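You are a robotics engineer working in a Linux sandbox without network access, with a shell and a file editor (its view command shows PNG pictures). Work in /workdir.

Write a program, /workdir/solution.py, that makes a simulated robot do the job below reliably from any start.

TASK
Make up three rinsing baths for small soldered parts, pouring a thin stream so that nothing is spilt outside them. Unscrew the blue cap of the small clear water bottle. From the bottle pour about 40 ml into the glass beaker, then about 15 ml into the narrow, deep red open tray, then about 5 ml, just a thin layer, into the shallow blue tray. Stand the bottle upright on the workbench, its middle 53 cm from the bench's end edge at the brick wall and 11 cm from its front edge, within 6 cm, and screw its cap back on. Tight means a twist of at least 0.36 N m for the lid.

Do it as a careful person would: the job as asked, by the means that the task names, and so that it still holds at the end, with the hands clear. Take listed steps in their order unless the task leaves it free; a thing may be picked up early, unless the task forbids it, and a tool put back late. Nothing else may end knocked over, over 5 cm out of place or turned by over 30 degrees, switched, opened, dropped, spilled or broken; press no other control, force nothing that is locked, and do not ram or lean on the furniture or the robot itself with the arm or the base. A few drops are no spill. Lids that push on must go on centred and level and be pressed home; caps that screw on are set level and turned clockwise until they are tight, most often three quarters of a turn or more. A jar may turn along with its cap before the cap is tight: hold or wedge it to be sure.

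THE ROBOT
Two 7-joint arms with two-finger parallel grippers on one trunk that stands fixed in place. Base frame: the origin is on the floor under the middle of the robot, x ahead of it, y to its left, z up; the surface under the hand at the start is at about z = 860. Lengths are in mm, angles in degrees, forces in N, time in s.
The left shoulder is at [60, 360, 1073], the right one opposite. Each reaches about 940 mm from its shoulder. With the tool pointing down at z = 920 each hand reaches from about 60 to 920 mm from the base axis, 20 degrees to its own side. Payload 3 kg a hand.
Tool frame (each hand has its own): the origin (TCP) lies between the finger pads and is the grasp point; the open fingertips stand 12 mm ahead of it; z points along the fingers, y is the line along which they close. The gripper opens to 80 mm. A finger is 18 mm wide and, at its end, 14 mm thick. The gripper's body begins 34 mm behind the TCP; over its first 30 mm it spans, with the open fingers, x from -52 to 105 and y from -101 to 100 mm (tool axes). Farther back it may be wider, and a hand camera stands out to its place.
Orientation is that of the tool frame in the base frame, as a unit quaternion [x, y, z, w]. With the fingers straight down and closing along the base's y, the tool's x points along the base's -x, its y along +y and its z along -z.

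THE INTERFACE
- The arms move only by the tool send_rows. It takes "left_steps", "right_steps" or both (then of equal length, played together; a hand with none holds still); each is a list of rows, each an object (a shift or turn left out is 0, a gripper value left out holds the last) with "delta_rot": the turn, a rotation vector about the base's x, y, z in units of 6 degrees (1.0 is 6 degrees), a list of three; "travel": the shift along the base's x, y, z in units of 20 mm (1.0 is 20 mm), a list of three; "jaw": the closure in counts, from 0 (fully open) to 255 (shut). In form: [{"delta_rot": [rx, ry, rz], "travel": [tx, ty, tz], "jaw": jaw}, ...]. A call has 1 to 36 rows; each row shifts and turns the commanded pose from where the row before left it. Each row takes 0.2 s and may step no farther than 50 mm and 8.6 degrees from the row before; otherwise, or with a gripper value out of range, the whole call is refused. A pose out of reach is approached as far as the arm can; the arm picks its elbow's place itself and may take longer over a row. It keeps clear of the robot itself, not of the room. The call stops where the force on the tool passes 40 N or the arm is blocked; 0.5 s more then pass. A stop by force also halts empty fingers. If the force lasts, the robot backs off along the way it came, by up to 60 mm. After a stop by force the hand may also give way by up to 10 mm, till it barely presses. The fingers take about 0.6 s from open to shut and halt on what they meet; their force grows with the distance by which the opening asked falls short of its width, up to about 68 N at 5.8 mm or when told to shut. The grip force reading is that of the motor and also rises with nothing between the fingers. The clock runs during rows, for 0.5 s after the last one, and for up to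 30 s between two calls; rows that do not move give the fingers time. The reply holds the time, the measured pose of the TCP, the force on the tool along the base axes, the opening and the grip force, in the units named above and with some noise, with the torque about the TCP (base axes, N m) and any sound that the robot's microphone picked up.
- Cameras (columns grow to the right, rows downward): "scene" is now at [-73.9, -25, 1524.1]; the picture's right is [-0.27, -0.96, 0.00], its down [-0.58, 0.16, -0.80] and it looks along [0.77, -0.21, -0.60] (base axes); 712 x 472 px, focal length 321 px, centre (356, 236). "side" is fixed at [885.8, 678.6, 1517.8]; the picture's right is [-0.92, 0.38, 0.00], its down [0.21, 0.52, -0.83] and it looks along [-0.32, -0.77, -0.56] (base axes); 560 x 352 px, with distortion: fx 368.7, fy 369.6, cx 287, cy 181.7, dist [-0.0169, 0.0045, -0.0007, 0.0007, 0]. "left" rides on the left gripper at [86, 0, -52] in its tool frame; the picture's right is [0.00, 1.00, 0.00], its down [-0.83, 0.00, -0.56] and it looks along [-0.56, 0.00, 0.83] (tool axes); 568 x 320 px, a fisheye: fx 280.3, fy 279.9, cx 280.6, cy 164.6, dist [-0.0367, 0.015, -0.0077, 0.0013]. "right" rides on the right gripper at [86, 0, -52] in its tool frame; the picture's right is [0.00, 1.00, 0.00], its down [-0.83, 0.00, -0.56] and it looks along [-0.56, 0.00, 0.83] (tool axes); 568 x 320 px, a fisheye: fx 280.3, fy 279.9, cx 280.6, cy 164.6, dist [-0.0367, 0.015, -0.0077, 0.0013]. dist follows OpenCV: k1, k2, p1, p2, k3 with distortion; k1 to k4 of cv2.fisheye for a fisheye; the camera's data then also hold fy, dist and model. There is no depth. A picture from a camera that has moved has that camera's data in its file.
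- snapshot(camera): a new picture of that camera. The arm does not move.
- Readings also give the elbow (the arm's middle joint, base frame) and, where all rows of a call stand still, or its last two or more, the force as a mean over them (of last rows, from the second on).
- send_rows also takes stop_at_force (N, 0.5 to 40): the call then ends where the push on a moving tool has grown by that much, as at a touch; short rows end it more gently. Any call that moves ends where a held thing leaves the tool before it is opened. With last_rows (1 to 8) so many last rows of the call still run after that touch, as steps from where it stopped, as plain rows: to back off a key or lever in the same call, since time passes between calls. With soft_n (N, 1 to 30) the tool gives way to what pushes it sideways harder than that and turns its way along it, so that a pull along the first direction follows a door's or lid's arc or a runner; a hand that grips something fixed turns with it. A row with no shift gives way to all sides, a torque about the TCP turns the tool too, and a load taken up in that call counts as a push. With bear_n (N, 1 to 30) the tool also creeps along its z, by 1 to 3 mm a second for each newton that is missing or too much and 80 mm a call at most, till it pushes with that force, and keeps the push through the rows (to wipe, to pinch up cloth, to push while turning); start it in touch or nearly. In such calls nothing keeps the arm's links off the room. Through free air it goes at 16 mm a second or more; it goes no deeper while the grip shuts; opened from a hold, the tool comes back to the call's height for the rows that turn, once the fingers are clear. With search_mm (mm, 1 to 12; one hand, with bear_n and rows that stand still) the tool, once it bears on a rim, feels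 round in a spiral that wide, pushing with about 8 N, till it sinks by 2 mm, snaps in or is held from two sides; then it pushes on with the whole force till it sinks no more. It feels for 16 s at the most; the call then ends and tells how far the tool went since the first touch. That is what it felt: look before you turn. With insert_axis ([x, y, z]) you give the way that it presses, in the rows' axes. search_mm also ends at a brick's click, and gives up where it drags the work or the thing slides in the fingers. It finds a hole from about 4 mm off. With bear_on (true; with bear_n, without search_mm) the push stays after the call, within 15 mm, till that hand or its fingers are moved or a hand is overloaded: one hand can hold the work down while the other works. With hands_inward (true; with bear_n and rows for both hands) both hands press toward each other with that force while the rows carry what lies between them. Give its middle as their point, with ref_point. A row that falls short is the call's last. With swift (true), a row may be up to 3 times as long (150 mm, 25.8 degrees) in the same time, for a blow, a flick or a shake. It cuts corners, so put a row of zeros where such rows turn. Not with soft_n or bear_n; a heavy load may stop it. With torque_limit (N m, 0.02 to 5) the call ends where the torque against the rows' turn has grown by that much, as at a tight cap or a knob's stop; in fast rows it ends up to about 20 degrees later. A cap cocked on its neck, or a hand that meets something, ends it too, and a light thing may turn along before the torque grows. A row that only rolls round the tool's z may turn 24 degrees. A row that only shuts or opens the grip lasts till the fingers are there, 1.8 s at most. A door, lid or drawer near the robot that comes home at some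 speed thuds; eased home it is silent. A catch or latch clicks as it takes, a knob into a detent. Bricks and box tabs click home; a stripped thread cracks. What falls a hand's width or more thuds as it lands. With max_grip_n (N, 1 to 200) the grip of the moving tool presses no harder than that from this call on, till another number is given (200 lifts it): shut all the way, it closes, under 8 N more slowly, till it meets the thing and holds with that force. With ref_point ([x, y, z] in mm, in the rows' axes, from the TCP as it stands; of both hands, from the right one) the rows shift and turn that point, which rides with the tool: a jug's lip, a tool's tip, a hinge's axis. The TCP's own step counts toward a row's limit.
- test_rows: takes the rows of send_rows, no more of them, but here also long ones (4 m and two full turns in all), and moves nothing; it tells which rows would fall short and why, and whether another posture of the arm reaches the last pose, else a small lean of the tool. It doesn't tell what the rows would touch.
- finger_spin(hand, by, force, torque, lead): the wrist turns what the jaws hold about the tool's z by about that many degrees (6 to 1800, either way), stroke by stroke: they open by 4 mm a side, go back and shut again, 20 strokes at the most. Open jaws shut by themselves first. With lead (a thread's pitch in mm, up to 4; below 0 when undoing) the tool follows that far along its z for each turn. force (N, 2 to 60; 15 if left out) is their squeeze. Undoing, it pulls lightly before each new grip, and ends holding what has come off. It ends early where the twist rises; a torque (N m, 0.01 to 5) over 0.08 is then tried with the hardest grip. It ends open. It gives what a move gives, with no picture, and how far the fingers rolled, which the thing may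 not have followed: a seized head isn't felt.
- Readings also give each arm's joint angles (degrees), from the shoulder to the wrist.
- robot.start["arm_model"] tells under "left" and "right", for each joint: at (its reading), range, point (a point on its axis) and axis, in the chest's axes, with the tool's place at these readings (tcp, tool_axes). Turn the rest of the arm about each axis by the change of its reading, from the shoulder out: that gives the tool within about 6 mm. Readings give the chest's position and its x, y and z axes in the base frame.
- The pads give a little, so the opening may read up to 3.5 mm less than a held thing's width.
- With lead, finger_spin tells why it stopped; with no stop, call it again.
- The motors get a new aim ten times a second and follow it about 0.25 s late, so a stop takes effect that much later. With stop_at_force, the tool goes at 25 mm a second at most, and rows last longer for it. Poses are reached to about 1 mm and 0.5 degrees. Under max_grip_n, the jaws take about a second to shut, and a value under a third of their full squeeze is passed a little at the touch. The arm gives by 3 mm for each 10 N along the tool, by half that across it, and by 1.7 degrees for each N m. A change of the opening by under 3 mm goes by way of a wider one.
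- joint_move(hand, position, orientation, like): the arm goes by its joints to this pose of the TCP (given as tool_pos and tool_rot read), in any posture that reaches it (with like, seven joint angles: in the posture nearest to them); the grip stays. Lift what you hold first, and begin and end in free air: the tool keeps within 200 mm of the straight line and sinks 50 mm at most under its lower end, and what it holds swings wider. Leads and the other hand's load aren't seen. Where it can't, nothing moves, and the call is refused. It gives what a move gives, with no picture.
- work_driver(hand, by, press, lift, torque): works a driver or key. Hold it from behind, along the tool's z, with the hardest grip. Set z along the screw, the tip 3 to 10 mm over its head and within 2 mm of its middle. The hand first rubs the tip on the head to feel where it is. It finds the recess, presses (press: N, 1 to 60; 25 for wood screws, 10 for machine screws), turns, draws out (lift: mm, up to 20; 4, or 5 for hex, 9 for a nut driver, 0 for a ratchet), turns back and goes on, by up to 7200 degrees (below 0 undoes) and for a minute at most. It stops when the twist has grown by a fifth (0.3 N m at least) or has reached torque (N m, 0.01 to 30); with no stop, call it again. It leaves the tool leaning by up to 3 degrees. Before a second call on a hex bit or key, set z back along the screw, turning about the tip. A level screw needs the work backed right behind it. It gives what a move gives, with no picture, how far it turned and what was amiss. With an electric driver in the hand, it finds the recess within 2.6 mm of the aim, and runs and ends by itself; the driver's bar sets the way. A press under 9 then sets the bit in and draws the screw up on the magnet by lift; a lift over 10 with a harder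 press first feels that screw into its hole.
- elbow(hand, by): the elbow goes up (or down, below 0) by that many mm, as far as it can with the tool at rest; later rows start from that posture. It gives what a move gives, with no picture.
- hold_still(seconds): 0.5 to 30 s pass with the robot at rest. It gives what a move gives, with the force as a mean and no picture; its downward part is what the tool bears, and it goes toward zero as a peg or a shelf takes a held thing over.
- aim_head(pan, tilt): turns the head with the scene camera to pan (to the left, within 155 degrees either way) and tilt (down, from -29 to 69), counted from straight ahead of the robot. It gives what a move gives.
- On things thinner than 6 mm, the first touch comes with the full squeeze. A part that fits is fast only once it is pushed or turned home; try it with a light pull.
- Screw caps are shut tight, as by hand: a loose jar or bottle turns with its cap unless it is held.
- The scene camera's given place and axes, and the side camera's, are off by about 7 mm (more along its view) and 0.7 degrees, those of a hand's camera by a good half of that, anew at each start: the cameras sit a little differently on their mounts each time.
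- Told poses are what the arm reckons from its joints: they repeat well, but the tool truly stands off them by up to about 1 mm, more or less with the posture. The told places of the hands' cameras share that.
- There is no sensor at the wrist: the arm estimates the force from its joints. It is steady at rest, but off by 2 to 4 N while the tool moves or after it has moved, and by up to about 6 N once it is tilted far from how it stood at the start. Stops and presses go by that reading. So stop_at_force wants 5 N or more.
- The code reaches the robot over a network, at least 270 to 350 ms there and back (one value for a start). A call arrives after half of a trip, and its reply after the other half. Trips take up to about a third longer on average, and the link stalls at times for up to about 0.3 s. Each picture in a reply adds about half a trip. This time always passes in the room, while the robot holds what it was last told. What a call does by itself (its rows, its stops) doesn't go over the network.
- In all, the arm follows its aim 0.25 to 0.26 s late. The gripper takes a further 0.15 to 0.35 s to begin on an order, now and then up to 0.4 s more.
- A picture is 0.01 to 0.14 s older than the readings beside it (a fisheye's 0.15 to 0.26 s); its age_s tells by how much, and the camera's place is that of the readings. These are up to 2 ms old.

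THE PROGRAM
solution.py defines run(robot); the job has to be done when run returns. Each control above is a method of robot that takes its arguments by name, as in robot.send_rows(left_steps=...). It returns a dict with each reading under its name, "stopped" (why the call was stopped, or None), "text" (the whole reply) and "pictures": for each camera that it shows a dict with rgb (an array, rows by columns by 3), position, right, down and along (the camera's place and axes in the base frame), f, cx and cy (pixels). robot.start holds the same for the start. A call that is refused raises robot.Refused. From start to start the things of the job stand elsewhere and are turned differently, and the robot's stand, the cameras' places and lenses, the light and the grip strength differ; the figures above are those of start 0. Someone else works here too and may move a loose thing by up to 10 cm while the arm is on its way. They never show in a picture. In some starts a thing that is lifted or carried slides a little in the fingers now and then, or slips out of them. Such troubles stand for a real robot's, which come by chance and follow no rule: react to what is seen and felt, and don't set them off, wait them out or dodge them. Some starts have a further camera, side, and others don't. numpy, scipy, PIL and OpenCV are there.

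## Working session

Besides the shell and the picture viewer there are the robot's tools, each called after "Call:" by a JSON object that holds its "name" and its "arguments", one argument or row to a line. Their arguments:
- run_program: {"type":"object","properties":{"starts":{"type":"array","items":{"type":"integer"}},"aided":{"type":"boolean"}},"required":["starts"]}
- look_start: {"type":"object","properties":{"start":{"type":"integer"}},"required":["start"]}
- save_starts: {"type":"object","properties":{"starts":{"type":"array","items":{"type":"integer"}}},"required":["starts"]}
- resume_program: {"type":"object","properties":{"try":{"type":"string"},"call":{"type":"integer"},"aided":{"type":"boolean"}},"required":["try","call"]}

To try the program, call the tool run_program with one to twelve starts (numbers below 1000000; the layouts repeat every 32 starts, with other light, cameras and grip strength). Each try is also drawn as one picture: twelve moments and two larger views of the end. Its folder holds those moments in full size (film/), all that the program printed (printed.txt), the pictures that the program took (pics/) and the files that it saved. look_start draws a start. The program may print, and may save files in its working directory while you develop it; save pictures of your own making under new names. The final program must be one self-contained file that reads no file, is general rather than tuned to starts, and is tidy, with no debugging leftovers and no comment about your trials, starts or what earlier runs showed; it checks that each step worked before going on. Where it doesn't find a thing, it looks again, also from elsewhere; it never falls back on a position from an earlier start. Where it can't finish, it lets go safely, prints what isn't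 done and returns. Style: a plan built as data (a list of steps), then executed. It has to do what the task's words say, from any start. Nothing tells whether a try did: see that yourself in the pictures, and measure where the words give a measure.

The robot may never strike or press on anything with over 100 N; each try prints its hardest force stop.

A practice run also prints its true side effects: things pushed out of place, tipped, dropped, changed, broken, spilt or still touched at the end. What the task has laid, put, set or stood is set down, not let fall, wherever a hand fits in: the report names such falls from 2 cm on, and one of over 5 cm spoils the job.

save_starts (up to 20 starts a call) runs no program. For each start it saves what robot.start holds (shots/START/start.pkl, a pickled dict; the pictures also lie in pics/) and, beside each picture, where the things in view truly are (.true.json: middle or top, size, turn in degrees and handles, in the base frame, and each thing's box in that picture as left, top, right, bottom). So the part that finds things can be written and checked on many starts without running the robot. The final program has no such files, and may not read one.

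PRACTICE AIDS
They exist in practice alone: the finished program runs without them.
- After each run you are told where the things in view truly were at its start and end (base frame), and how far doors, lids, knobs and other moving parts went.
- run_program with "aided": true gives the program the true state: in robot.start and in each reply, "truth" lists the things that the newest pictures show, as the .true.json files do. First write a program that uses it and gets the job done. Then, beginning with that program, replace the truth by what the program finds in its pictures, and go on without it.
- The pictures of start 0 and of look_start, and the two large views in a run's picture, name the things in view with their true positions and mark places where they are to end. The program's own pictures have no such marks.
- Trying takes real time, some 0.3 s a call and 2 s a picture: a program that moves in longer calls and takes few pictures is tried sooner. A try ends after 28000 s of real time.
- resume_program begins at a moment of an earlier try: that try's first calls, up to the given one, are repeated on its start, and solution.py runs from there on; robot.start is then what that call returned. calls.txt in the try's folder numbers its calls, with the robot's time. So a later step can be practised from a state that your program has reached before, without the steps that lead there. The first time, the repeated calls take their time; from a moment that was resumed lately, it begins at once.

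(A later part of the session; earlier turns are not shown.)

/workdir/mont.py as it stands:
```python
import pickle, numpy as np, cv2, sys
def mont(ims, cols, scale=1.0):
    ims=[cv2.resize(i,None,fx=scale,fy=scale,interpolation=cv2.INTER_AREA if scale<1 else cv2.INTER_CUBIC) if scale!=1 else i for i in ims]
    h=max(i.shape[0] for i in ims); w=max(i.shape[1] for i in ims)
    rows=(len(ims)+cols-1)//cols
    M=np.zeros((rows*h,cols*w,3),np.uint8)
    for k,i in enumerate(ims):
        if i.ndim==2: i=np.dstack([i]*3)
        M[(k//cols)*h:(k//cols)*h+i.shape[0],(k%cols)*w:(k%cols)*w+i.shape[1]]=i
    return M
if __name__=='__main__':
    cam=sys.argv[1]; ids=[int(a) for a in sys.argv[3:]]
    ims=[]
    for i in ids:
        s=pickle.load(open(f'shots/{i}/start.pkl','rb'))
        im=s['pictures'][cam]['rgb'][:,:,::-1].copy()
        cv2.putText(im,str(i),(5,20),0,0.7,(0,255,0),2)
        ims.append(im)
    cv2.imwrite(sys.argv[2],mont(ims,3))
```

```bash
cd /workdir && sed -n 1,330p src/p4_job.py
```

```text
# ---------------------------------------------------------------- the job

BOTTLE_FORCE, CAP_FORCE, TIGHT = 50.0, 45.0, 0.48      # N, N, N m
STROKE = 88.0


class Job:
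    """The steps of the job, and the state that they hand on to each other."""

    def __init__(self, robot):
        self.link = Link(robot)
        self.left, self.right = self.arms = Arm(self.link, "left"), Arm(self.link, "right")
        self.place = None
        self.capped = True
        self.cap_held = False
        self.holder = None                             # the arm that has the bottle
        self.ring = np.array([RING_Z - GRIP_HEIGHT, 0, 0])   # in the holder's tool frame
        self.lean = 0.0                                # of the bottle in the fingers, in degrees
        self.volume = None
        self.gauge_poses = []
        self.gauged = False
        self.readiness = 0.0                           # ml that flow more readily than reckoned
        self.volume_before = {}

    # ---- finding things

    def note(self, view, wanted=None):
        """Takes in what a picture shows. Tells whether the wanted thing is in it."""
        things, found = self.place.things, False
        names = ["beaker", "red tray", "blue tray"]
        names += ["bottle"] * (self.holder is None) + ["cap"] * (not self.capped and not self.cap_held)
        for name in names:
            shape = name if name != "bottle" else "capped bottle" if self.capped else "open bottle"
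            seen, known = find_thing(view, shape, self.place.bench, WORK_ZONE), things.get(name)
            if name == wanted == "bottle" and known and not seen:
                seen = find_neck(view, known.xy)
            if not seen or seen.doubt > 5:
                continue
            found |= name == wanted
            if (name == wanted or not known or seen.doubt < known.doubt
                    or seen.doubt < 3 and np.linalg.norm(seen.xy - known.xy) > 20):
                things[name] = seen
        return found

    def search(self, name):
        """Looks for a thing from one place after another, with a free hand."""
        known = self.place.things.pop(name, None)
        near = self.place.bench.local(known.xy) if known else GOAL
        spots = sorted(grid((40, 150), np.arange(200, 1001, 160)).reshape(-1, 2),
                       key=lambda spot: np.linalg.norm(spot - near + (90, 0)))
        for spot in spots:
            place = self.place.bench.point(spot, 260)
            arm = max((a for a in self.arms if a is not self.holder), key=lambda a: a.side * place[1])
            pose = Pose(place, 180 * arm.side, 90)
            if arm.slack(pose) > SCANT:
                self.make_way(arm)
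                arm.go(arm.at.raised_to(TRAVEL), pose)
                if self.note(arm.look(), name):
                    return
        raise Failed(f"the {name} was not found")

    def where(self, name):
        if name not in self.place.things:
            self.search(name)
        return self.place.things[name].xy

    def survey(self):
        """Finds the bench, the cameras' true places on the hands, and the things."""
        pictures = {arm: [self.link.robot.start["pictures"][arm.name]] for arm in self.arms}

        def look_from(arm, place):
            arm.go(Pose(place, 180 * arm.side, 90))
            pictures[arm].append(arm.look().picture)

        def views():
            return [View(picture, arm.mount) for arm in self.arms for picture in pictures[arm]]

        for x in (400, 480, None):
            bench = find_bench(views())
            if bench:
                break
            if x is None:
                raise Failed("the bench was not found")
            for arm in self.arms:
                look_from(arm, (x, 260 * arm.side, 1200))
        for arm, near, far in ((self.left, 900, 720), (self.right, 430, 300)):
            self.make_way(arm)
            look_from(arm, bench.point((-144, near), 190))
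            look_from(arm, bench.point((50, far), 270))
            for shift in (70, -70, None):
                mount = find_mount(pictures[arm])
                if mount is not None:
                    arm.mount = mount
                if mount is not None or shift is None:
                    break
                look_from(arm, bench.point((-160, near + shift), TRAVEL))
        self.place = Workplace(find_bench(views()) or bench)
        for view in views():
            self.note(view)
        for name in ("bottle", "beaker", "red tray", "blue tray"):
            self.where(name)

    # ---- moving about

    def withdraw(self, arm):
        """Takes a hand that does not hold the bottle away to its place of rest."""
        if arm.at is not arm.rest:
            arm.go(*self.way_out(arm), arm.rest)

    def way_out(self, arm):
        """Back from whatever is between the open fingers, and up."""
        if arm.at.angles[1] < 45 and arm.at.height < 100:
            return [before(arm.at), before(arm.at).raised_to(TRAVEL)]
        return [arm.at.raised_to(TRAVEL - 15)]

    def make_way(self, arm):
        for other in self.arms:
            if other is not arm and other is not self.holder and other.at.height < 320:
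                self.withdraw(other)

    # ---- handling the bottle

    def hold(self, arm):
        """Gets the bottle into this hand."""
        if self.holder is arm:
            return
        if self.holder:
            self.stand(self.place.bottle_spot(self.arms, self.left, 160))
            self.release()
        for _ in range(6):
            grasp = self.place.side_grasp(arm, self.where("bottle")).pose
            if grasp is None:
                self.fetch(self.place.bottle_spot([arm], self.left, 160))
            elif self.close_in(arm, grasp):
                return
        raise Failed("the bottle could not be taken")

    def close_in(self, arm, grasp):
        """Goes to the bottle, looking at it on the way, and grips it if it is still there."""
        self.make_way(arm)
        path = self.way_out(arm)
        for height in (TRAVEL, before(grasp).height):
            arm.go(*path, before(grasp).at_height(height), opening=80 if arm.opening < 78 else None)
            path = []
            if not self.note(arm.look(), "bottle"):
                self.search("bottle")
                return False
            shift = self.where("bottle") - grasp.place[:2]
            if np.linalg.norm(shift) > 12:
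                return False
            if height == TRAVEL:
                grasp = grasp.shifted((*shift, 0))
        arm.go(grasp.backed(12), mm=20)
        ring = find_ring(arm.look(), on_bench(grasp.place, RING_Z), UP, 9)
        if ring is None:
            arm.go(*self.way_out(arm))
            self.search("bottle")
            return False
        arm.settle(Pose(on_bench(ring, GRIP_HEIGHT), *grasp.angles))
        if abs(arm.grip(BOTTLE_FORCE) - 54.5) > 4:
            arm.open()
            return False
        self.holder, self.gauge_poses, self.gauged, self.readiness = arm, [], False, 0.0
        self.ring, self.lean = np.array([RING_Z - GRIP_HEIGHT, 0, 0]), -arm.tilt
        self.has_slid(arm.look())
        self.place.things["bottle"] = Sighting(arm.frame[0][:2], 0.0, 1.0)
        return True

    def has_slid(self, view):
        """Finds the bottle's neck in the holding hand's picture. Tells whether it has moved there."""
        place, rot = view.tool
        for spread in (4, 14):
            ring = find_ring(view, place + rot @ self.ring, rot[:, 0], spread)
            if ring is not None:
                shift = (ring - place) @ rot - self.ring
                self.ring = self.ring + shift
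                return abs(shift[0]) > 3 or abs(shift[2]) > 1.2
        return True

    def lift(self):
        """The start of any way with the bottle."""
        self.place.things.pop("bottle", None)
        return self.holder.at.raised_to(TRAVEL)

    def stand(self, xy):
        """Stands the held bottle there, and keeps hold of it."""
        arm = self.holder
        grasp = self.place.side_grasp(arm, xy).pose
        arm.go(self.lift(), grasp.at_height(TRAVEL))
        self.has_slid(arm.look())
        arm.go(grasp.at_height(RING_Z - self.ring[0] + 8), mm=30)
        if not arm.lower(20):
            raise Failed("the bottle did not meet the bench")
        self.place.things["bottle"] = Sighting(arm.at.carry(self.ring)[:2], 0.0, 1.0)

    def release(self):
        arm, self.holder = self.holder, None
        arm.open()
        arm.go(*self.way_out(arm), mm=30)

    def regrip(self):
        """Stands a bottle that has slid in the fingers, so that it can be taken afresh."""
        arm = self.holder
        self.stand(self.place.bottle_spot([arm], self.left, 160))
        self.release()
        self.hold(arm)

    def reach_down(self, name, height, arms):
        """Brings an open hand down round a thing's top, looking at it on the way."""
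        for _ in range(4):
            xy = self.where(name)
            arm = max(arms, key=lambda a: a.slack(Pose(on_bench(xy, height), 0, 90)))
            pose = self.place.top_grasp(arm, name, xy, height).pose
            if pose is None:
                raise Failed(f"no hand gets at the {name}")
            self.make_way(arm)
            arm.go(*self.way_out(arm), pose.raised_to(TRAVEL - 15), pose.shifted(50 * UP), opening=60)
            if not self.note(arm.look(), name):
                self.search(name)
            elif np.linalg.norm(self.where(name) - xy) < 10:
                pose = Pose(on_bench(self.where(name), height), *pose.angles)
                arm.go(pose.shifted(25 * UP), pose, mm=15)
                arm.settle(pose)
                return arm
        raise Failed(f"the {name} could not be reached")

    def fetch(self, xy):
        """Takes the bottle by its top from where no hand gets at its side, and stands it there."""
        arm = self.reach_down("bottle", 148, self.arms)
        start = self.place.things.pop("bottle").xy
        if arm.grip(CAP_FORCE) < 20:
            raise Failed("the bottle's top was missed")
        way = np.vstack([on_bench(point) + BOTTLE for point in np.linspace(start, xy, 20)])
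        rise = next((h for h in (20, 40) if self.place.room(way + h * UP) > 15), 115)
        end = Pose(on_bench(xy, 148), *arm.at.angles)
        arm.go(arm.at.shifted(rise * UP), end.shifted(rise * UP), end.shifted(8 * UP), mm=20)
        if not arm.lower(16):
            raise Failed("the bottle did not meet the bench")
        arm.open()
        self.place.things["bottle"] = Sighting(xy, 0.0, 3.0)

    def take_bottle(self):
        """Ends with the right hand holding the bottle on the bench, where the left one gets at its cap."""
        self.hold(self.right)
        standing = self.place.things.get("bottle")
        if not standing or self.left.slack(above_bottle(standing.xy, 0, raised=45)) < 20:
            self.stand(self.place.bottle_spot([self.right], self.left, 160))

    # ---- the cap

    def on_cap(self, turned, raised=0.0):
        place, rot = self.right.frame
        return above_bottle(place + rot @ (self.ring * (1, 0, 1)), self.right.at.angles[0], turned, raised)

    def come_over_bottle(self, turned, **options):
        over = self.on_cap(turned, 45)
        self.left.go(self.left.at.raised_to(TRAVEL - 15), over.shifted((-50, 100, 50)), over, **options)

    def come_round_cap(self, turned):
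        self.come_over_bottle(turned, opening=44)
        self.left.go(self.on_cap(turned), mm=15)

    def turn_cap_hand(self, degrees, **options):
        self.left.go(self.left.at.turned(degrees), degrees=16, swift=True, **options)

    def holds_cap(self):
        return abs(self.left.opening - 28.7) < 2.5

    def unscrew(self):
        if not self.capped:
            return
        arm = self.left
        self.take_bottle()
        self.come_round_cap(-STROKE / 2)
        for stroke in range(1, 13):
            self.turn_cap_hand(STROKE, opening=0, max_grip_n=CAP_FORCE)
            if not self.holds_cap():
                raise Failed("the cap is not between the fingers")
            if stroke >= 4:
                seated = arm.at
                if not arm.follow(seated.shifted(9 * UP), mm=3, stop_at_force=8):
                    self.capped, self.cap_held = False, True
                    arm.go(arm.at.shifted(36 * UP), mm=15)
                    return
                arm.go(seated, mm=3)
            self.turn_cap_hand(-STROKE, opening=42)
        raise Failed("the cap does not come off")

    def lay_cap_aside(self):
        arm = self.left
        if self.cap_held:
            xy = self.place.cap_spot(arm)
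            pose = self.place.top_grasp(arm, "cap", xy, CAP_GRIP).pose
            arm.go(arm.at.raised_to(TRAVEL - 15), pose.at_height(TRAVEL - 15), pose.shifted(8 * UP))
            if not arm.lower(16):
                raise Failed("the cap did not meet the bench")
            self.cap_held = False
            self.place.things["cap"] = Sighting(xy, 0.0, 3.0)
            arm.go(arm.at.shifted(70 * UP), opening=50)
            if not self.note(arm.look(), "cap"):
                self.search("cap")
        self.where("cap")
        self.withdraw(arm)

    def pick_up_cap(self):
        """Returns which pixels of the left hand's picture the cap covers."""
        arm = self.reach_down("cap", CAP_GRIP, [self.left])
        arm.grip(CAP_FORCE)
        del self.place.things["cap"]
        if not self.holds_cap():
            raise Failed("the cap was missed")
        self.cap_held = True
        return cap_pixels(arm.look())

    def set_cap_on(self):
        arm = self.left
        self.stand_at_goal()
        covered = self.pick_up_cap()
        self.come_over_bottle(STROKE / 2)
        view = arm.look()
        if not self.holds_cap() or (view.tint("blue")[covered] < 0.06).mean() > 0.03:
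            raise Failed("the cap has slid in the fingers")
        pose = self.on_cap(STROKE / 2, 18)
        neck = find_neck(view, pose.place[:2], 4)
        if neck:
            pose = Pose(on_bench(neck.xy, pose.height), *pose.angles)
        arm.go(pose, mm=10)
        arm.settle(pose, mm=0.6)
```

```bash
cd /workdir && sed -n 331,600p src/p4_job.py
```

```text
        if not arm.lower(22):
            raise Failed("the cap did not meet the bottle")
        if arm.height > self.on_cap(0, 7).height:
            arm.send([arm.aim] * 3, bear_n=10, search_mm=5)
            arm.take_stock()
        if arm.height > self.on_cap(0, 7).height:
            raise Failed("the cap does not go over the neck")
        self.capped, self.cap_held = True, False

    def tighten(self):
        arm = self.left
        if not self.holds_cap():
            self.stand_at_goal()
            self.come_round_cap(STROKE / 2)
            arm.grip(CAP_FORCE)
        for _ in range(10):
            if arm.follow(arm.at.turned(-STROKE), degrees=4, torque_limit=TIGHT, bear_n=5):
                return
            arm.take_stock()
            self.turn_cap_hand(STROKE, opening=42)
            arm.grip(CAP_FORCE)
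        raise Failed("the cap does not get tight")

    # ---- the baths

    def gauge(self):
        """Reads the water in the upright bottle, taking the bottle afresh if it has slid."""
        window = (40, 82)
        if self.volume:
            level = self.volume / ML_PER_MM + EMPTY_LEVEL
            window = (max(level - 7, 37.5), level + 7)
        for _ in range(6):
            arm = self.holder
            self.gauge_poses = self.gauge_poses or self.place.gauge_poses(arm)
            arm.go(self.lift(), self.gauge_poses[0], degrees=6)
            self.link.wait(0.7)
            view = arm.look()
            if self.has_slid(view):
                self.regrip()
                continue
            place, rot = view.tool
            level = find_level(view, place + rot @ self.ring, rot @ pitch(-self.lean)[:, 0], *window)
            if level is not None:
                self.note(view)
                self.volume, self.gauged = (level - EMPTY_LEVEL) * ML_PER_MM, True
                return
            self.gauge_poses, window = self.gauge_poses[3:], (40, 82)
        raise Failed("the water's level cannot be read")

    def spouts(self, bath, arms):
        """The ways in which these arms can pour into a bath, the best first."""
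        target, solids, choices = self.place.things[bath.name], self.place.solids("bottle"), []
        volume = (self.volume or 150) + self.readiness
        for arm in arms:
            for outward, roll in grid(np.arange(-18, 100, 8), (0, -15, 15, -30, 30)).reshape(-1, 2):
                spout = Spout(arm, self.ring, bath, target.xy, volume,
                              arm.bearing(target.xy) + arm.side * outward, roll)
                slack = min(map(arm.slack, spout.way_down()))
                if slack < SCANT:
                    continue
                points = spout.swept()
                gaps = sorted(solid.gap(points) for solid in solids)
                across = abs(math.sin(math.radians(spout.heading - target.angle))) * (bath.name == "red tray")
                if gaps[0] > 5:
                    choices.append(Choice(min(gaps[0], 12) + gaps[1] + min(slack, 60) / 2 - 10 * across
                                          - 0.5 * abs(roll) - 0.1 * abs(outward - 14)
                                          + 20 * (arm is self.holder), spout))
        return [choice.pose for choice in sorted(choices, key=lambda choice: -choice.merit)]

    def feasible(self, bath):
        """The best way of pouring that the holding arm can follow from where it is."""
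        for spout in self.spouts(bath, [self.holder])[:12]:
            if self.holder.can_follow(spout.lookouts()[0], *spout.way_down()):
                return spout
        raise Failed(f"the bottle cannot be brought to the {bath.name}")

    def come_over(self, bath):
        """Brings the bottle's lip over the bath, looking at both. None if either has shifted."""
        arm, spout = self.holder, self.feasible(bath)
        expected = self.where(bath.name)
        for pose in spout.lookouts():
            if arm.slack(pose) > SCANT:
                arm.go(pose, mm=35, degrees=6)
                if self.note(arm.look(), bath.name):
                    break
        else:
            arm.go(self.gauge_poses[0], mm=35, degrees=6)
            self.search(bath.name)
            return None
        target = self.place.things[bath.name]
        if np.linalg.norm(target.xy - expected) > 15:
            return None
        spout.xy = spout.xy + target.xy - expected
        arm.go(spout.high(), spout.pose(CHECK_TILT), mm=25, degrees=3)
        view = arm.look()
        slid = self.has_slid(view)
        if not slid and shows_bath(view, bath.name, target, self.ring):
            return spout
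        arm.go(spout.high(), mm=25, degrees=3)
        if slid:
            arm.go(self.gauge_poses[0], mm=35, degrees=6)
            self.regrip()
        return None

    def stream(self, spout, amount, flow):
        """Tips the bottle till so much has run out, and back. Returns the volume reckoned to be left."""
        arm, volume = self.holder, self.volume + self.readiness

        def frames(tilts):
            return [(pose.place, pose.rot) for pose in (spout.pose(tilt - self.lean) for tilt in tilts)]

        def tip(tilts):
            if arm.send(frames(tilts)):
                arm.take_stock()
                raise Failed("the arm was stopped while pouring")

        tilts = tipping(volume, amount, flow)
        arm.go(*(spout.pose(tilt) for tilt in np.linspace(CHECK_TILT, tilts[0] - self.lean, 8)),
               mm=10, degrees=2)
        self.gauged = False
        tip(tilts[:36])
        last = tilts[:36][-1]
        error = arm.tilt + self.lean - last
        past = tilts[:36] + [last] * round(CALL_GAP / ROW_TIME)
        ahead = (tilts[36:] + [tilts[-1]] * 28)[:28]
        left = [drained(volume, np.add(past + ahead[:n], error)) for n in range(len(ahead) + 1)]
        count = int(np.argmin(np.abs(np.subtract(left, volume - amount))))
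        back = list((past + ahead[:count])[-1] - np.array([1, 2, 3.5, 5, 6.5, 8, 9, 9.5]))
        tip(ahead[:count] + back)
        arm.at = spout.pose(back[-1] - self.lean)
        arm.go(spout.pose(CHECK_TILT), spout.high(), mm=25, degrees=3)
        return left[count] - self.readiness

    def fill(self, bath):
        """Pours, reads how much is gone from the bottle, and pours again while too little is."""
        self.where(bath.name)
        ways = self.spouts(bath, self.arms)
        if not ways:
            raise Failed(f"no arm can pour into the {bath.name}")
        self.hold(ways[0].arm)
        for _ in range(8):
            self.make_way(self.holder)
            if not self.gauged:
                self.gauge()
            poured = self.volume_before.setdefault(bath.name, self.volume) - self.volume
            missing = bath.amount - poured
            if missing < 0.6 + 0.06 * bath.amount:
                print(f"{poured:.1f} ml are in the {bath.name}.")
                return
            spout = self.come_over(bath)
            if spout:
                self.volume = reckoned = self.stream(spout, 0.98 * missing - 0.3, bath.flow)
                self.gauge()
                self.readiness += float(np.clip(reckoned - self.volume, -5, 5))
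        raise Failed(f"the {bath.name} did not get its water")

    # ---- the end

    def goal_error(self, xy):
        return np.linalg.norm(self.place.bench.local(xy) - GOAL)

    def stand_at_goal(self):
        """Ends with the bottle standing at its place, held by the right hand."""
        for _ in range(4):
            standing = self.place.things.get("bottle")
            if (self.holder is self.right and standing and self.goal_error(standing.xy) < GOAL_RADIUS - 16
                    and self.left.slack(above_bottle(standing.xy, 0, raised=45)) > 0):
                return
            if self.holder:
                self.stand(self.place.bottle_spot({self.holder, self.right}, self.left, GOAL_RADIUS - 22))
                self.release()
            self.hold(self.right)
        raise Failed("the bottle does not stand at its place")

    def let_go(self):
        """Frees both hands, and looks whether the bottle has stayed at its place."""
        self.left.open(50)
        self.withdraw(self.left)
        if self.holder:
            self.release()
        if not self.note(self.right.look(), "bottle"):
            self.search("bottle")
        for arm in self.arms:
            self.withdraw(arm)
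        if self.goal_error(self.where("bottle")) > GOAL_RADIUS:
            raise Failed("the bottle is not at its place")

    # ---- when a step has gone wrong

    def recover(self):
        """Puts down what the hands still hold, and takes them out of the way."""
        for arm in self.arms:
            arm.take_stock()
        if self.holder and self.holder.opening < 48:
            self.holder = None
        if self.cap_held and self.holds_cap():
            self.lay_cap_aside()
        self.cap_held = False
        for arm in self.arms:
            if arm is not self.holder:
                arm.open()
                self.withdraw(arm)
        arm = self.holder
        if arm:
            if "bottle" not in self.place.things:
                heading, tilt, roll = arm.at.angles
                tipped_back = Pose(arm.at.place + 40 * UP * (tilt > 50), heading, min(tilt, 50), roll)
                arm.go(tipped_back, tipped_back.raised_to(TRAVEL), self.place.gauge_poses(arm)[0], mm=30)
                self.stand(self.place.bottle_spot([arm], self.left, 160))
            self.release()
            self.withdraw(arm)


Step = namedtuple("Step", "words action arguments", defaults=[()])
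PLAN = [
    Step("find the bench and the things on it", Job.survey),
    Step("take hold of the bottle", Job.take_bottle),
    Step("unscrew the cap", Job.unscrew),
    Step("lay the cap aside", Job.lay_cap_aside),
    Step("pour 40 ml into the beaker", Job.fill, [Bath("beaker", 40, 4.5, 115, 10)]),
    Step("pour 15 ml into the red tray", Job.fill, [Bath("red tray", 15, 3.0, 32, 8)]),
    Step("pour 5 ml into the blue tray", Job.fill, [Bath("blue tray", 5, 2.0, 26, 8)]),
    Step("stand the bottle at its place", Job.stand_at_goal),
    Step("set the cap on the bottle", Job.set_cap_on),
    Step("screw the cap tight", Job.tighten),
    Step("let go and clear the hands", Job.let_go),
]
ATTEMPTS = 3


def carry_out(job, step):
    """Tries a step till it has worked. After a failure the hands are empty and out of the way."""
    for _ in range(ATTEMPTS):
        try:
            step.action(job, *step.arguments)
            return True
        except Failed as failure:
            print(f"Could not {step.words}: {failure}.")
        for _ in range(ATTEMPTS):
            try:
                job.recover()
                break
            except Failed as failure:
                print(f"Could not let go: {failure}.")
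        else:
            return False
    return False


def run(robot):
    job = Job(robot)
    for index, step in enumerate(PLAN):
        if not carry_out(job, step):
            print("Not done: " + "; ".join(rest.words for rest in PLAN[index:]) + ".")
            return
    print("Done.")
```

```bash
cd /workdir && cat dev/tail.py dev/lib.py build.py sh.py; cat runs/015_start20/log.txt | cut -c1-200 | tail -75
```

```text
# ================================================================ DEV LOGGING (not in the final file)
import pickle, base64, time as _time
_N = [0]; _J = [None]
def _r(a, n=1): return np.round(np.asarray(a, float), n).tolist()
def _log(*a):
    with open('log.txt', 'a') as f: print('%4d %6.1f' % (_N[0], _J[0].link.now['time_s']), *a, file=f)
def _say(*a):
    _log(*a); print('%d|%d' % (_N[0], _J[0].link.now['time_s']), *a)
_call = Link.call
def _logged_call(self, control, **kw):
    r = _call(self, control, **kw); _N[0] += 1
    h = 'left' if 'left_steps' in kw else 'right' if 'right_steps' in kw else None
    if control == 'send_rows':
        _log(h[0], len(kw[h + '_steps']), {k: v for k, v in kw.items() if 'steps' not in k} or '', _r(r[h + '_tool_pos']), 'F', r[h + '_wrist_force'], 'M', r[h + '_moment'],
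             'w', r[h + '_grip_width'], 'J', _r(r[h + '_joint angles'], 0), r['stopped'] or '', [(k, r[k]) for k in r if 'sound' in k or 'heard' in k or 'search' in k] or '')
    else: _log(control, kw.get('camera', ''), [k for k in r if 'short' in k] or '')
    return r
Link.call = _logged_call
def _wrap(owner, name, show, loud=False):
    f = getattr(owner, name) if owner else globals()[name]
    def g(*a, **k):
        r = f(*a, **k); (_say if loud else _log)('  ' + name, show(r, *a)); return r
    setattr(owner, name, g) if owner else globals().__setitem__(name, g)
_s = lambda s: s and (_r(s.xy), round(s.angle), round(float(s.doubt), 1))
_wrap(None, 'find_mount', lambda r, *a: r if r is None else _r(r))
_wrap(None, 'find_bench', lambda r, *a: r and (_r(r.corner), round(r.angle, 2)))
_wrap(None, 'find_thing', lambda r, v, n, *a: (n, _s(r)))
_wrap(None, 'find_neck', lambda r, *a: _s(r))
_wrap(None, 'find_ring', lambda r, v, *a: r if r is None else (_r(r), _r((r - v.tool[0]) @ v.tool[1], 2)))
_wrap(None, 'find_level', lambda r, *a: r and (round(r, 2), round((r - EMPTY_LEVEL) * ML_PER_MM, 1)))
_wrap(None, 'shows_bath', lambda r, *a: r)
_wrap(Job, 'feasible', lambda r, *a: (r.arm.name, round(r.heading), r.roll, round(r.height)))
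_wrap(None, 'drained', lambda r, *a: '') if False else None
_stream = Job.stream
def _logged_stream(self, spout, amount, flow):
    v = self.volume; tips = []; send = self.holder.send
    def spy(frames, *a, **k):
        r = send(frames, *a, **k)
        tips.append((self.link.now['time_s'], self.holder.tilt, [math.degrees(math.acos(f[1][2, 0])) for f in frames])); return r
    self.holder.send = spy
    try: r = _stream(self, spout, amount, flow)
    finally: del self.holder.send
    pickle.dump(dict(v=v, amount=amount, lean=self.lean, ready=self.readiness, tips=tips, reck=r, ring=self.ring), open('pour%d.pkl' % _N[0], 'wb'))
    _say('  stream from %.1f want %.1f reck %.1f lean %.2f ready %.1f err %.2f' % (v, amount, v - r, self.lean, self.readiness, tips[1][1] - tips[1][2][-1]), [len(t[2]) for t in tips[1:3]])
    return r
Job.stream = _logged_stream
_wrap(Job, 'gauge', lambda r, j: '%.1f ring %s' % (j.volume, _r(j.ring, 2)), True)
for _n in ('search', 'fetch', 'regrip'): _wrap(Job, _n, lambda r, j, *a: a, True)
def _state(job):
    P = lambda p: (p.place, p.angles)
    return dict(n=_N[0], arms=[(a.aim, P(a.at), a.at is a.rest, a.mount) for a in job.arms], holder=job.holder and job.holder.name,
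                bench=job.place and (job.place.bench.corner, job.place.bench.angle), things=job.place and {k: tuple(v) for k, v in job.place.things.items()},
                gauge_poses=[P(p) for p in job.gauge_poses], model=job.link.robot.start.get('arm_model'),
                plain={k: v for k, v in vars(job).items() if k not in ('link', 'left', 'right', 'arms', 'place', 'holder', 'gauge_poses')})
def _restore(robot, st):
    robot.start.setdefault('arm_model', st['model']); robot.start.setdefault('chest position', [0, 0, 1072.8])
    job = Job(robot); _N[0] = st['n']
    for a, (aim, at, rest, mount) in zip(job.arms, st['arms']): a.aim, a.at, a.mount = aim, a.rest if rest else Pose(at[0], *at[1]), mount
    job.holder = st['holder'] and getattr(job, st['holder'])
    job.place = Workplace(Bench(*st['bench'])); job.place.things = {k: Sighting(*v) for k, v in st['things'].items()}
    job.gauge_poses = [Pose(p, *a) for p, a in st['gauge_poses']]; vars(job).update(st['plain'])
    return job
def run(robot):
    job = _restore(robot, pickle.loads(base64.b64decode(_STATE))) if _STATE else Job(robot)
    _J[0] = job; t0 = _time.time(); marks = []
    if _EXTRA: return _EXTRA(job)
    for index in _STEPS:
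        step = PLAN[index]; st = _state(job); st['model'] = st['model'] or pickle.loads(base64.b64decode(_STATE))['model']
        pickle.dump(st, open('state%d.pkl' % index, 'wb'))
        _log('STEP', index, step.words); marks.append('%d:%d/%ds' % (index, _N[0], job.link.now['time_s']))
        if not carry_out(job, step):
            print('NOT DONE', step.words); break
        if index == 0: _say('bench', _r(job.place.bench.corner), round(job.place.bench.angle, 1), {k: _s(v) for k, v in job.place.things.items()})
    else:
        st = _state(job); st['model'] = st['model'] or pickle.loads(base64.b64decode(_STATE))['model']; pickle.dump(st, open('state%d.pkl' % (index + 1), 'wb'))
    print(' '.join(marks), 'end %d/%ds real %ds' % (_N[0], job.link.now['time_s'], _time.time() - t0))
import sys,os,pickle,glob,json
sys.path.insert(0,'/workdir/dev'); sys.path.insert(0,'/workdir')
exec(''.join(open('/workdir/src/'+f).read() for f in sorted(os.listdir('/workdir/src')) if f.endswith('.py')))
from cam import start,truth
from mont import mont
def load(f):
    d=pickle.load(open(f if f.endswith('.pkl') else 'runs/'+f+'.pkl','rb')); return d['pic'],d['read']
def pose_of(rd,h): return np.array(rd[h+'_tool_pos']),Rotation.from_quat(rd[h+'_tool_rot']).as_matrix()
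def pic(run,n):
    f=glob.glob('runs/%s/pics/%03d_*.json'%(run,n[0] if isinstance(n,tuple) else n)); f=[g for g in f if not isinstance(n,tuple) or n[1] in g]; f=[g for g in f if 'true' not in g][0]
    d=json.load(open(f)); d['rgb']=cv2.imread(f[:-5]+'.png')[:,:,::-1].copy(); return d
def pics(run,cam): return {int(os.path.basename(f)[:3]):pic(run,(int(os.path.basename(f)[:3]),cam)) for f in sorted(glob.glob('runs/%s/pics/*_%s.json'%(run,cam)))}
def draw(view,pts,scale=1,crop=None,col=(0,0,255),im=None):
    x0,y0,x1,y1=crop or (0,0,*view.size)
    if im is None: im=cv2.resize(view.picture['rgb'][y0:y1,x0:x1,::-1],None,fx=scale,fy=scale,interpolation=cv2.INTER_CUBIC).copy()
    for p in view.pixels(np.reshape(pts,(-1,3))): cv2.circle(im,tuple(np.round((p-(x0,y0)+0.5)*scale-0.5).astype(int).tolist()),1,col,-1)
    return im
#!/usr/bin/env python3
"""build.py final | build.py dev FIRST LAST [state.pkl] [extra.py]"""
import sys,os,base64,pickle
src=''.join(open('src/'+f).read() for f in sorted(os.listdir('src')) if f.endswith('.py'))
if sys.argv[1]=='dev':
    a,b=int(sys.argv[2]),int(sys.argv[3]); st=''; ex='_EXTRA = None\n'
    for f in sys.argv[4:]:
        if f.endswith('.pkl'): st=base64.b64encode(open(f,'rb').read()).decode(); print('resume at call',pickle.load(open(f,'rb'))['n'])
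        else: ex=open(f).read()
    src+=open('dev/tail.py').read()+'_STEPS = range(%d, %d)\n_STATE = %r\n'%(a,b+1,st)+ex
open('solution.py','w').write(src); compile(src,'solution.py','exec')
import sys,pickle,cv2,glob,os
from mont import mont
def load(f):
    if f.endswith('.pkl'): return pickle.load(open(f,'rb'))['pic']['rgb'][:,:,::-1].copy()
    return cv2.imread(f)
if __name__=='__main__':
    out=sys.argv[1]; cols=int(sys.argv[2]); sc=float(sys.argv[3]); ims=[]
    for f in sys.argv[4:]:
        crop=None
        if '@' in f: f,c=f.split('@'); crop=[int(a) for a in c.split(',')]
        im=load(f)
        if crop: im=im[crop[1]:crop[3],crop[0]:crop[2]].copy()
        im=cv2.resize(im,None,fx=sc,fy=sc,interpolation=cv2.INTER_CUBIC if sc>=1 else cv2.INTER_AREA)
        cv2.putText(im,os.path.basename(f)[:-4],(3,14),0,0.5,(0,200,0),1)
        ims.append(im)
    cv2.imwrite(out,mont(ims,cols))
 251  493.2   feasible ('left', -27, np.int64(0), 32)
 252  495.9 l 7  [619.4, 194.6, 1069.0] F [0.0, -0.5, 0.3] M [0.01, 0.1, -0.21] w 54.7 J [99.0, -30.0, -86.0, 135.0, -63.0, 17.0, -148.0]  
 253  495.9 snapshot left 
 253  495.9   find_thing ('beaker', ([553.4, -42.9], 0, 5.3))
 253  495.9   find_thing ('red tray', ([811.0, 236.4], -37, 2.2))
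 253  495.9   find_thing ('blue tray', ([735.2, -47.7], 71, 2.8))
 253  495.9   find_thing ('cap', None)
 254  500.0 l 13  [730.8, 277.2, 944.0] F [-0.5, -0.3, 0.3] M [-0.04, -0.07, -0.09] w 54.7 J [125.0, -49.0, -114.0, 111.0, -61.0, 34.0, -166.0]  
 255  500.0 snapshot left 
 255  500.0   find_ring ([785.2, 249.0, 972.1], [68.17, 0.36, 0.29])
 255  500.0   shows_bath False
 256  503.0 l 8  [739.6, 274.0, 1069.2] F [-0.9, -0.6, 0.5] M [0.0, -0.05, -0.24] w 54.7 J [114.0, -45.0, -102.0, 114.0, -59.0, 26.0, -166.0]  
 257  503.0 test_rows  
 257  503.0   feasible ('left', -27, np.int64(0), 32)
 258  505.6 l 7  [620.1, 194.9, 1068.9] F [-0.9, -0.7, -0.2] M [0.0, 0.04, -0.08] w 54.7 J [99.0, -30.0, -86.0, 134.0, -62.0, 17.0, -148.0]  
 259  505.6 snapshot left 
 259  505.6   find_thing ('beaker', ([553.4, -43.2], 0, 3.8))
 259  505.6   find_thing ('red tray', ([811.0, 236.2], -38, 2.2))
 259  505.6   find_thing ('blue tray', ([735.3, -47.7], 71, 2.6))
 259  505.6   find_thing ('cap', None)
 260  509.8 l 13  [731.6, 277.2, 944.5] F [-0.5, -1.1, 0.5] M [0.01, -0.05, 0.05] w 54.7 J [125.0, -49.0, -114.0, 111.0, -60.0, 34.0, -166.0]  
 261  509.8 snapshot left 
 261  509.8   find_ring ([785.8, 249.0, 972.3], [68.17, 0.37, 0.29])
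 261  509.8   shows_bath False
 262  512.7 l 8  [739.8, 273.3, 1069.7] F [-1.7, -1.1, -0.9] M [-0.08, -0.13, -0.13] w 54.7 J [115.0, -44.0, -102.0, 114.0, -59.0, 26.0, -166.0]  
 263  512.7 test_rows  
 263  512.7   feasible ('left', -27, np.int64(0), 32)
 264  515.4 l 7  [620.6, 194.1, 1069.5] F [-1.0, -0.8, -0.7] M [0.05, -0.06, -0.09] w 54.7 J [99.0, -30.0, -86.0, 134.0, -62.0, 17.0, -149.0]  
 265  515.4 snapshot left 
 265  515.4   find_thing ('beaker', ([553.4, -44.2], 0, 3.7))
 265  515.4   find_thing ('red tray', ([811.2, 236.3], -37, 2.2))
 265  515.4   find_thing ('blue tray', ([735.2, -47.8], 71, 2.6))
 265  515.4   find_thing ('cap', None)
 266  519.5 l 13  [732.0, 277.1, 944.2] F [-0.9, -0.9, 0.1] M [0.03, 0.02, -0.08] w 54.7 J [126.0, -48.0, -115.0, 111.0, -59.0, 33.0, -167.0]  
 267  519.5 snapshot left 
 267  519.5   find_ring ([786.4, 249.3, 972.5], [68.19, 0.37, 0.23])
 267  519.5   shows_bath False
 268  522.4 l 8  [740.5, 273.5, 1070.1] F [-2.0, 0.3, -1.2] M [-0.16, -0.08, -0.18] w 54.7 J [115.0, -44.0, -103.0, 114.0, -57.0, 25.0, -167.0]  
 269  522.4 test_rows  
 269  522.4   feasible ('left', -27, np.int64(0), 32)
 270  525.2 l 7  [620.4, 194.7, 1068.9] F [-0.3, -0.9, 1.0] M [0.06, 0.0, -0.06] w 54.7 J [99.0, -29.0, -86.0, 135.0, -61.0, 16.0, -149.0]  
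 271  525.2 snapshot left 
 271  525.2   find_thing ('beaker', ([553.4, -43.0], 0, 3.7))
 271  525.2   find_thing ('red tray', ([811.1, 236.2], -38, 2.2))
 271  525.2   find_thing ('blue tray', ([735.2, -47.8], 71, 2.8))
 271  525.2   find_thing ('cap', None)
 272  529.5 l 13  [732.4, 276.5, 944.1] F [-1.3, -1.4, 0.3] M [0.04, -0.12, -0.09] w 54.7 J [126.0, -48.0, -115.0, 111.0, -59.0, 33.0, -167.0]  
 273  529.5 snapshot left 
 273  529.5   find_ring ([786.9, 249.1, 972.2], [68.17, 0.36, 0.25])
 273  529.5   shows_bath False
 274  532.4 l 8  [739.3, 274.7, 1069.5] F [-1.1, -0.3, -0.1] M [0.03, -0.07, -0.2] w 54.7 J [115.0, -44.0, -102.0, 114.0, -57.0, 25.0, -167.0]  
 275  532.4 test_rows  
 275  532.4   feasible ('left', -27, np.int64(0), 32)
 276  535.2 l 7  [620.1, 196.0, 1069.4] F [-0.9, -0.7, 0.3] M [-0.06, -0.09, -0.2] w 54.7 J [98.0, -28.0, -85.0, 135.0, -59.0, 15.0, -150.0]  
 277  535.2 snapshot left 
 277  535.2   find_thing ('beaker', ([553.4, -43.1], 0, 4.7))
 277  535.2   find_thing ('red tray', ([811.0, 236.4], -37, 2.2))
 277  535.2   find_thing ('blue tray', ([735.4, -48.0], 71, 2.7))
 277  535.2   find_thing ('cap', None)
 278  539.4 l 13  [731.2, 278.4, 944.9] F [-0.7, -1.5, 1.2] M [0.12, 0.0, 0.04] w 54.7 J [126.0, -47.0, -115.0, 111.0, -59.0, 32.0, -166.0]  
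 279  539.4 snapshot left 
 279  539.4   find_ring ([785.6, 250.6, 972.9], [68.17, 0.36, 0.24])
 279  539.4   shows_bath False
 280  542.4 l 8  [739.3, 274.3, 1070.3] F [-1.4, -0.6, 0.3] M [-0.03, -0.16, -0.16] w 54.7 J [115.0, -43.0, -103.0, 114.0, -58.0, 24.0, -167.0]  
 281  543.4 r 1  [429.8, -460.3, 1230.0] F [1.3, -2.2, -0.6] M [0.15, 0.21, 0.03] w 79.6 J [23.0, -36.0, -27.0, 125.0, -16.0, 88.0, -89.0]  
 282  544.4 r 1  [429.8, -460.2, 1230.0] F [1.1, -1.9, 0.1] M [0.12, 0.21, 0.03] w 79.6 J [23.0, -36.0, -27.0, 125.0, -16.0, 88.0, -89.0]  
 283  547.9 l 11  [547.6, 123.4, 1075.3] F [-1.4, 0.1, 0.2] M [0.03, 0.34, -0.3] w 54.7 J [103.0, -18.0, -64.0, 150.0, -135.0, 73.0, -38.0]  
 284  550.1 l 6  [648.5, -16.3, 1075.1] F [-3.1, -0.6, -0.9] M [-0.02, 0.14, -0.15] w 54.7 J [92.0, 28.0, -58.0, 115.0, -123.0, 40.0, -21.0]  
 285  550.1 snapshot left 
 285  550.1   find_ring ([648.3, -16.0, 1142.7], [68.31, 0.36, -0.09])
 286  552.8 l 7  [648.6, -15.8, 930.4] F [-1.5, -1.4, 0.4] M [0.07, 0.28, -0.18] w 54.7 J [85.0, 46.0, -48.0, 113.0, -122.0, 46.0, -6.0]  
 287  554.8 l 9 {'stop_at_force': 6.0} [648.7, -16.3, 923.6] F [-1.1, -1.3, 1.5] M [-0.02, 0.12, -0.24] w 54.7 J [84.0, 46.0, -47.0, 112.0, -122.0, 46.0, -5.0] stopped in row 6 (left hand): the force 
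 288  556.2 l 1  [648.7, -16.3, 923.6] F [-1.8, -1.2, 1.3] M [-0.04, 0.17, -0.28] w 79.7 J [84.0, 47.0, -47.0, 112.0, -122.0, 46.0, -5.0]  
 289  559.0 l 10  [553.5, -13.6, 1074.2] F [-2.4, -1.1, 0.1] M [-0.03, 0.18, -0.22] w 79.7 J [108.0, 12.0, -62.0, 132.0, -122.0, 55.0, -28.0]  
 290  563.6 l 19  [429.5, 461.2, 1229.1] F [-1.4, -1.9, -0.4] M [0.18, -0.3, -0.21] w 79.7 J [72.0, -67.0, -46.0, 121.0, -44.0, 110.0, -59.0]  
```

```bash
cd /workdir && ls runs/015_start20/pics | grep -v json | head -40 | tr '\n' ' '; echo; ls runs/015_start7/pics | grep -v json | head -40 | tr '\n' ' '; echo; sed -n '/STEP 5/,$p' runs/015_start7/log.txt | cut -c1-170 | head -70
```

```text
000_left.png 000_right.png 000_scene.png 000_side.png 002_left.png 005_left.png 009_right.png 011_right.png 014_right.png 016_right.png 019_right.png 022_right.png 043_left.png 048_right.png 052_right.png 055_right.png 065_right.png 069_right.png 071_right.png 080_right.png 084_right.png 086_right.png 095_right.png 097_right.png 106_left.png 108_left.png 110_left.png 113_left.png 117_left.png 120_left.png 123_left.png 127_left.png 129_left.png 134_left.png 136_left.png 141_left.png 143_left.png 147_left.png 150_left.png 154_left.png 
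000_left.png 000_right.png 000_scene.png 000_side.png 002_left.png 005_left.png 009_right.png 011_right.png 014_right.png 016_right.png 019_right.png 022_right.png 043_left.png 048_right.png 052_right.png 055_right.png 065_right.png 069_right.png 071_right.png 074_right.png 078_right.png 081_right.png 084_left.png 089_right.png 092_right.png 094_right.png 101_right.png 110_left.png 112_left.png 115_left.png 118_left.png 121_left.png 125_left.png 127_left.png 132_left.png 134_left.png 139_left.png 141_left.png 145_left.png 148_left.png 
  49  121.9 STEP 5 pour 15 ml into the red tray
  50  121.9 test_rows  
  50  121.9   feasible ('right', 7, np.int64(15), 32)
  51  126.9 r 12  [609.3, 8.5, 1067.8] F [-1.4, 3.8, -3.1] M [-0.08, -0.51, -0.31] w 54.0 J [11.0, 9.0, 19.0, 124.0, -35.0, 6.0, -129.0]  
  52  126.9 snapshot right 
  52  126.9   find_thing ('beaker', None)
  52  126.9   find_thing ('red tray', None)
  52  126.9   find_thing ('blue tray', None)
  52  126.9   find_thing ('cap', ([662.3, 299.1], 7, 2.9))
  53  130.6 r 10  [579.7, 256.5, 1067.4] F [-0.3, 1.2, -4.6] M [0.51, -0.38, -0.14] w 54.0 J [37.0, 33.0, 17.0, 86.0, -50.0, 29.0, -107.0]  
  54  130.6 snapshot right 
  54  130.6   find_thing ('beaker', None)
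  54  130.6   find_thing ('red tray', ([746.4, 152.5], -47, 2.1))
  54  130.6   find_thing ('blue tray', ([737.3, 58.2], -7, 2.5))
  54  130.6   find_thing ('cap', None)
  55  134.8 r 13  [656.3, 142.0, 941.3] F [2.0, 2.5, -3.4] M [0.1, 0.03, -0.05] w 54.0 J [18.0, 42.0, 25.0, 91.0, -36.0, 24.0, -128.0]  
  56  134.8 snapshot right 
  56  134.8   find_ring ([718.0, 149.6, 971.2], [68.42, 0.67, -1.24])
  56  134.8   shows_bath False
  57  137.8 r 8  [665.3, 143.6, 1067.7] F [1.3, 0.7, -2.5] M [0.23, 0.12, -0.07] w 54.0 J [22.0, 30.0, 20.0, 94.0, -44.0, 20.0, -120.0]  
  58  137.8 test_rows  
  58  137.8   feasible ('right', -33, np.int64(30), 32)
  59  140.7 r 8  [553.3, 130.9, 1068.6] F [-0.5, 1.4, -3.2] M [0.29, -0.41, -0.16] w 54.0 J [41.0, 14.0, 6.0, 111.0, -68.0, 32.0, -58.0]  
  60  140.7 snapshot right 
  60  140.7   find_thing ('beaker', ([886.0, 377.1], 0, 12.7))
  60  140.7   find_thing ('red tray', None)
  60  140.7   find_thing ('blue tray', ([739.5, 59.2], -6, 2.2))
  60  140.7   find_thing ('cap', None)
  61  143.3 r 5  [462.4, 101.5, 1068.8] F [0.6, 2.3, -2.4] M [0.13, -0.24, -0.21] w 54.0 J [44.0, 2.0, 9.0, 126.0, -70.0, 34.0, -50.0]  
  62  143.3 snapshot right 
  62  143.3   find_thing ('beaker', ([859.9, 366.5], 0, 14.3))
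  62  143.3   find_thing ('red tray', None)
  62  143.3   find_thing ('blue tray', None)
  62  143.3   find_thing ('cap', ([668.0, 303.6], -2, 4.2))
  63  147.2 r 11  [559.0, -164.5, 1075.5] F [0.8, 3.5, -5.3] M [0.2, -0.56, -0.53] w 54.0 J [31.0, -8.0, 2.0, 149.0, -130.0, 62.0, -29.0]  
  64  150.8 l 14  [628.6, 124.2, 1120.1] F [-1.4, 0.9, 1.4] M [0.06, -0.2, 0.04] w 50.0 J [18.0, 10.0, 4.0, 98.0, -1.0, 72.0, 23.0]  
  65  150.8 snapshot left 
  65  150.8   find_thing ('beaker', ([810.0, -37.8], 0, 7.5))
  65  150.8   find_thing ('red tray', ([743.5, 149.8], -46, 2.2))
  65  150.8   find_thing ('blue tray', ([734.9, 55.8], -6, 2.5))
  65  150.8   find_thing ('cap', ([659.4, 292.8], -1, 2.3))
  65  150.8   search ('red tray',)
  66  155.3 l 14  [429.1, 459.0, 1230.4] F [0.2, 0.5, 0.6] M [0.1, -0.16, 0.17] w 50.0 J [13.0, -34.0, -21.0, 126.0, -11.0, 87.0, -93.0]  
  67  155.3 test_rows  
  67  155.3   feasible ('right', 7, np.int64(15), 32)
  68  159.0 r 12  [609.7, 9.2, 1068.7] F [0.0, 1.9, -4.2] M [0.17, -0.21, -0.17] w 54.0 J [17.0, 9.0, 14.0, 125.0, -30.0, 5.0, -133.0]  
  69  159.0 snapshot right 
  69  159.0   find_thing ('beaker', ([607.9, 60.6], 0, 2.7))
  69  159.0   find_thing ('red tray', None)
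  69  159.0   find_thing ('blue tray', None)
  69  159.0   find_thing ('cap', ([662.8, 298.9], -3, 2.8))
  70  162.6 r 10  [579.9, 257.3, 1068.4] F [-1.5, 3.0, -2.0] M [0.11, -0.38, -0.33] w 54.0 J [43.0, 33.0, 10.0, 86.0, -43.0, 27.0, -110.0]  
  71  162.6 snapshot right 
  71  162.6   find_thing ('beaker', None)
  71  162.6   find_thing ('red tray', ([746.3, 152.7], -47, 2.1))
  71  162.6   find_thing ('blue tray', ([737.3, 58.5], -6, 2.5))
  71  162.6   find_thing ('cap', None)
  72  166.8 r 13  [657.4, 142.6, 941.4] F [-1.2, 3.1, -2.8] M [0.07, -0.36, -0.21] w 54.0 J [22.0, 40.0, 21.0, 92.0, -29.0, 23.0, -131.0]  
  73  166.8 snapshot right 
  73  166.8   find_ring ([719.4, 149.0, 971.8], [68.25, 0.71, -1.27])
  73  166.8   shows_bath False
  74  169.8 r 8  [668.1, 143.7, 1068.1] F [0.4, 3.7, -2.4] M [-0.1, -0.1, -0.26] w 54.0 J [28.0, 29.0, 13.0, 94.0, -36.0, 19.0, -125.0]  
  75  171.5 l 1  [429.4, 458.9, 1230.2] F [-1.4, 1.7, 0.0] M [-0.11, -0.08, 0.05] w 79.9 J [13.0, -34.0, -21.0, 126.0, -12.0, 87.0, -94.0]  
  76  172.6 l 1  [430.0, 460.6, 1230.1] F [-1.5, 1.2, -0.8] M [-0.08, -0.07, 0.16] w 79.9 J [13.0, -34.0, -21.0, 126.0, -12.0, 87.0, -94.0]  
  77  176.2 r 14  [557.6, -164.1, 1076.0] F [1.5, 3.7, -7.3] M [0.19, -0.75, -0.32] w 54.0 J [47.0, -9.0, -14.0, 149.0, -130.0, 64.0, -31.0]  
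  78  178.2 r 5  [658.4, -103.8, 1074.6] F [1.1, 3.4, -6.5] M [0.25, -0.71, -0.43] w 54.0 J [44.0, 8.0, -15.0, 128.0, -138.0, 53.0, -26.0]  
  79  178.2 snapshot right 
  79  178.2   find_ring ([657.5, -103.8, 1143.7], [68.26, 0.76, -1.41])
  80  180.9 r 7  [658.0, -103.5, 931.3] F [0.9, 3.4, -5.5] M [0.45, -0.71, -0.39] w 54.0 J [46.0, 27.0, -15.0, 127.0, -140.0, 64.0, -12.0]  
  81  183.1 r 9 {'stop_at_force': 6.0} [657.9, -104.0, 923.3] F [1.3, 5.1, -4.4] M [0.25, -0.52, -0.53] w 54.0 J [46.0, 28.0, -15.0, 126.0, -140.0, 65.0, -11.0] stopped i
```

```bash
cd /workdir && python3 sh.py v/a.png 2 1.3 runs/015_start20/pics/120_left.png runs/015_start20/pics/123_left.png
```

```text
(no output)
```

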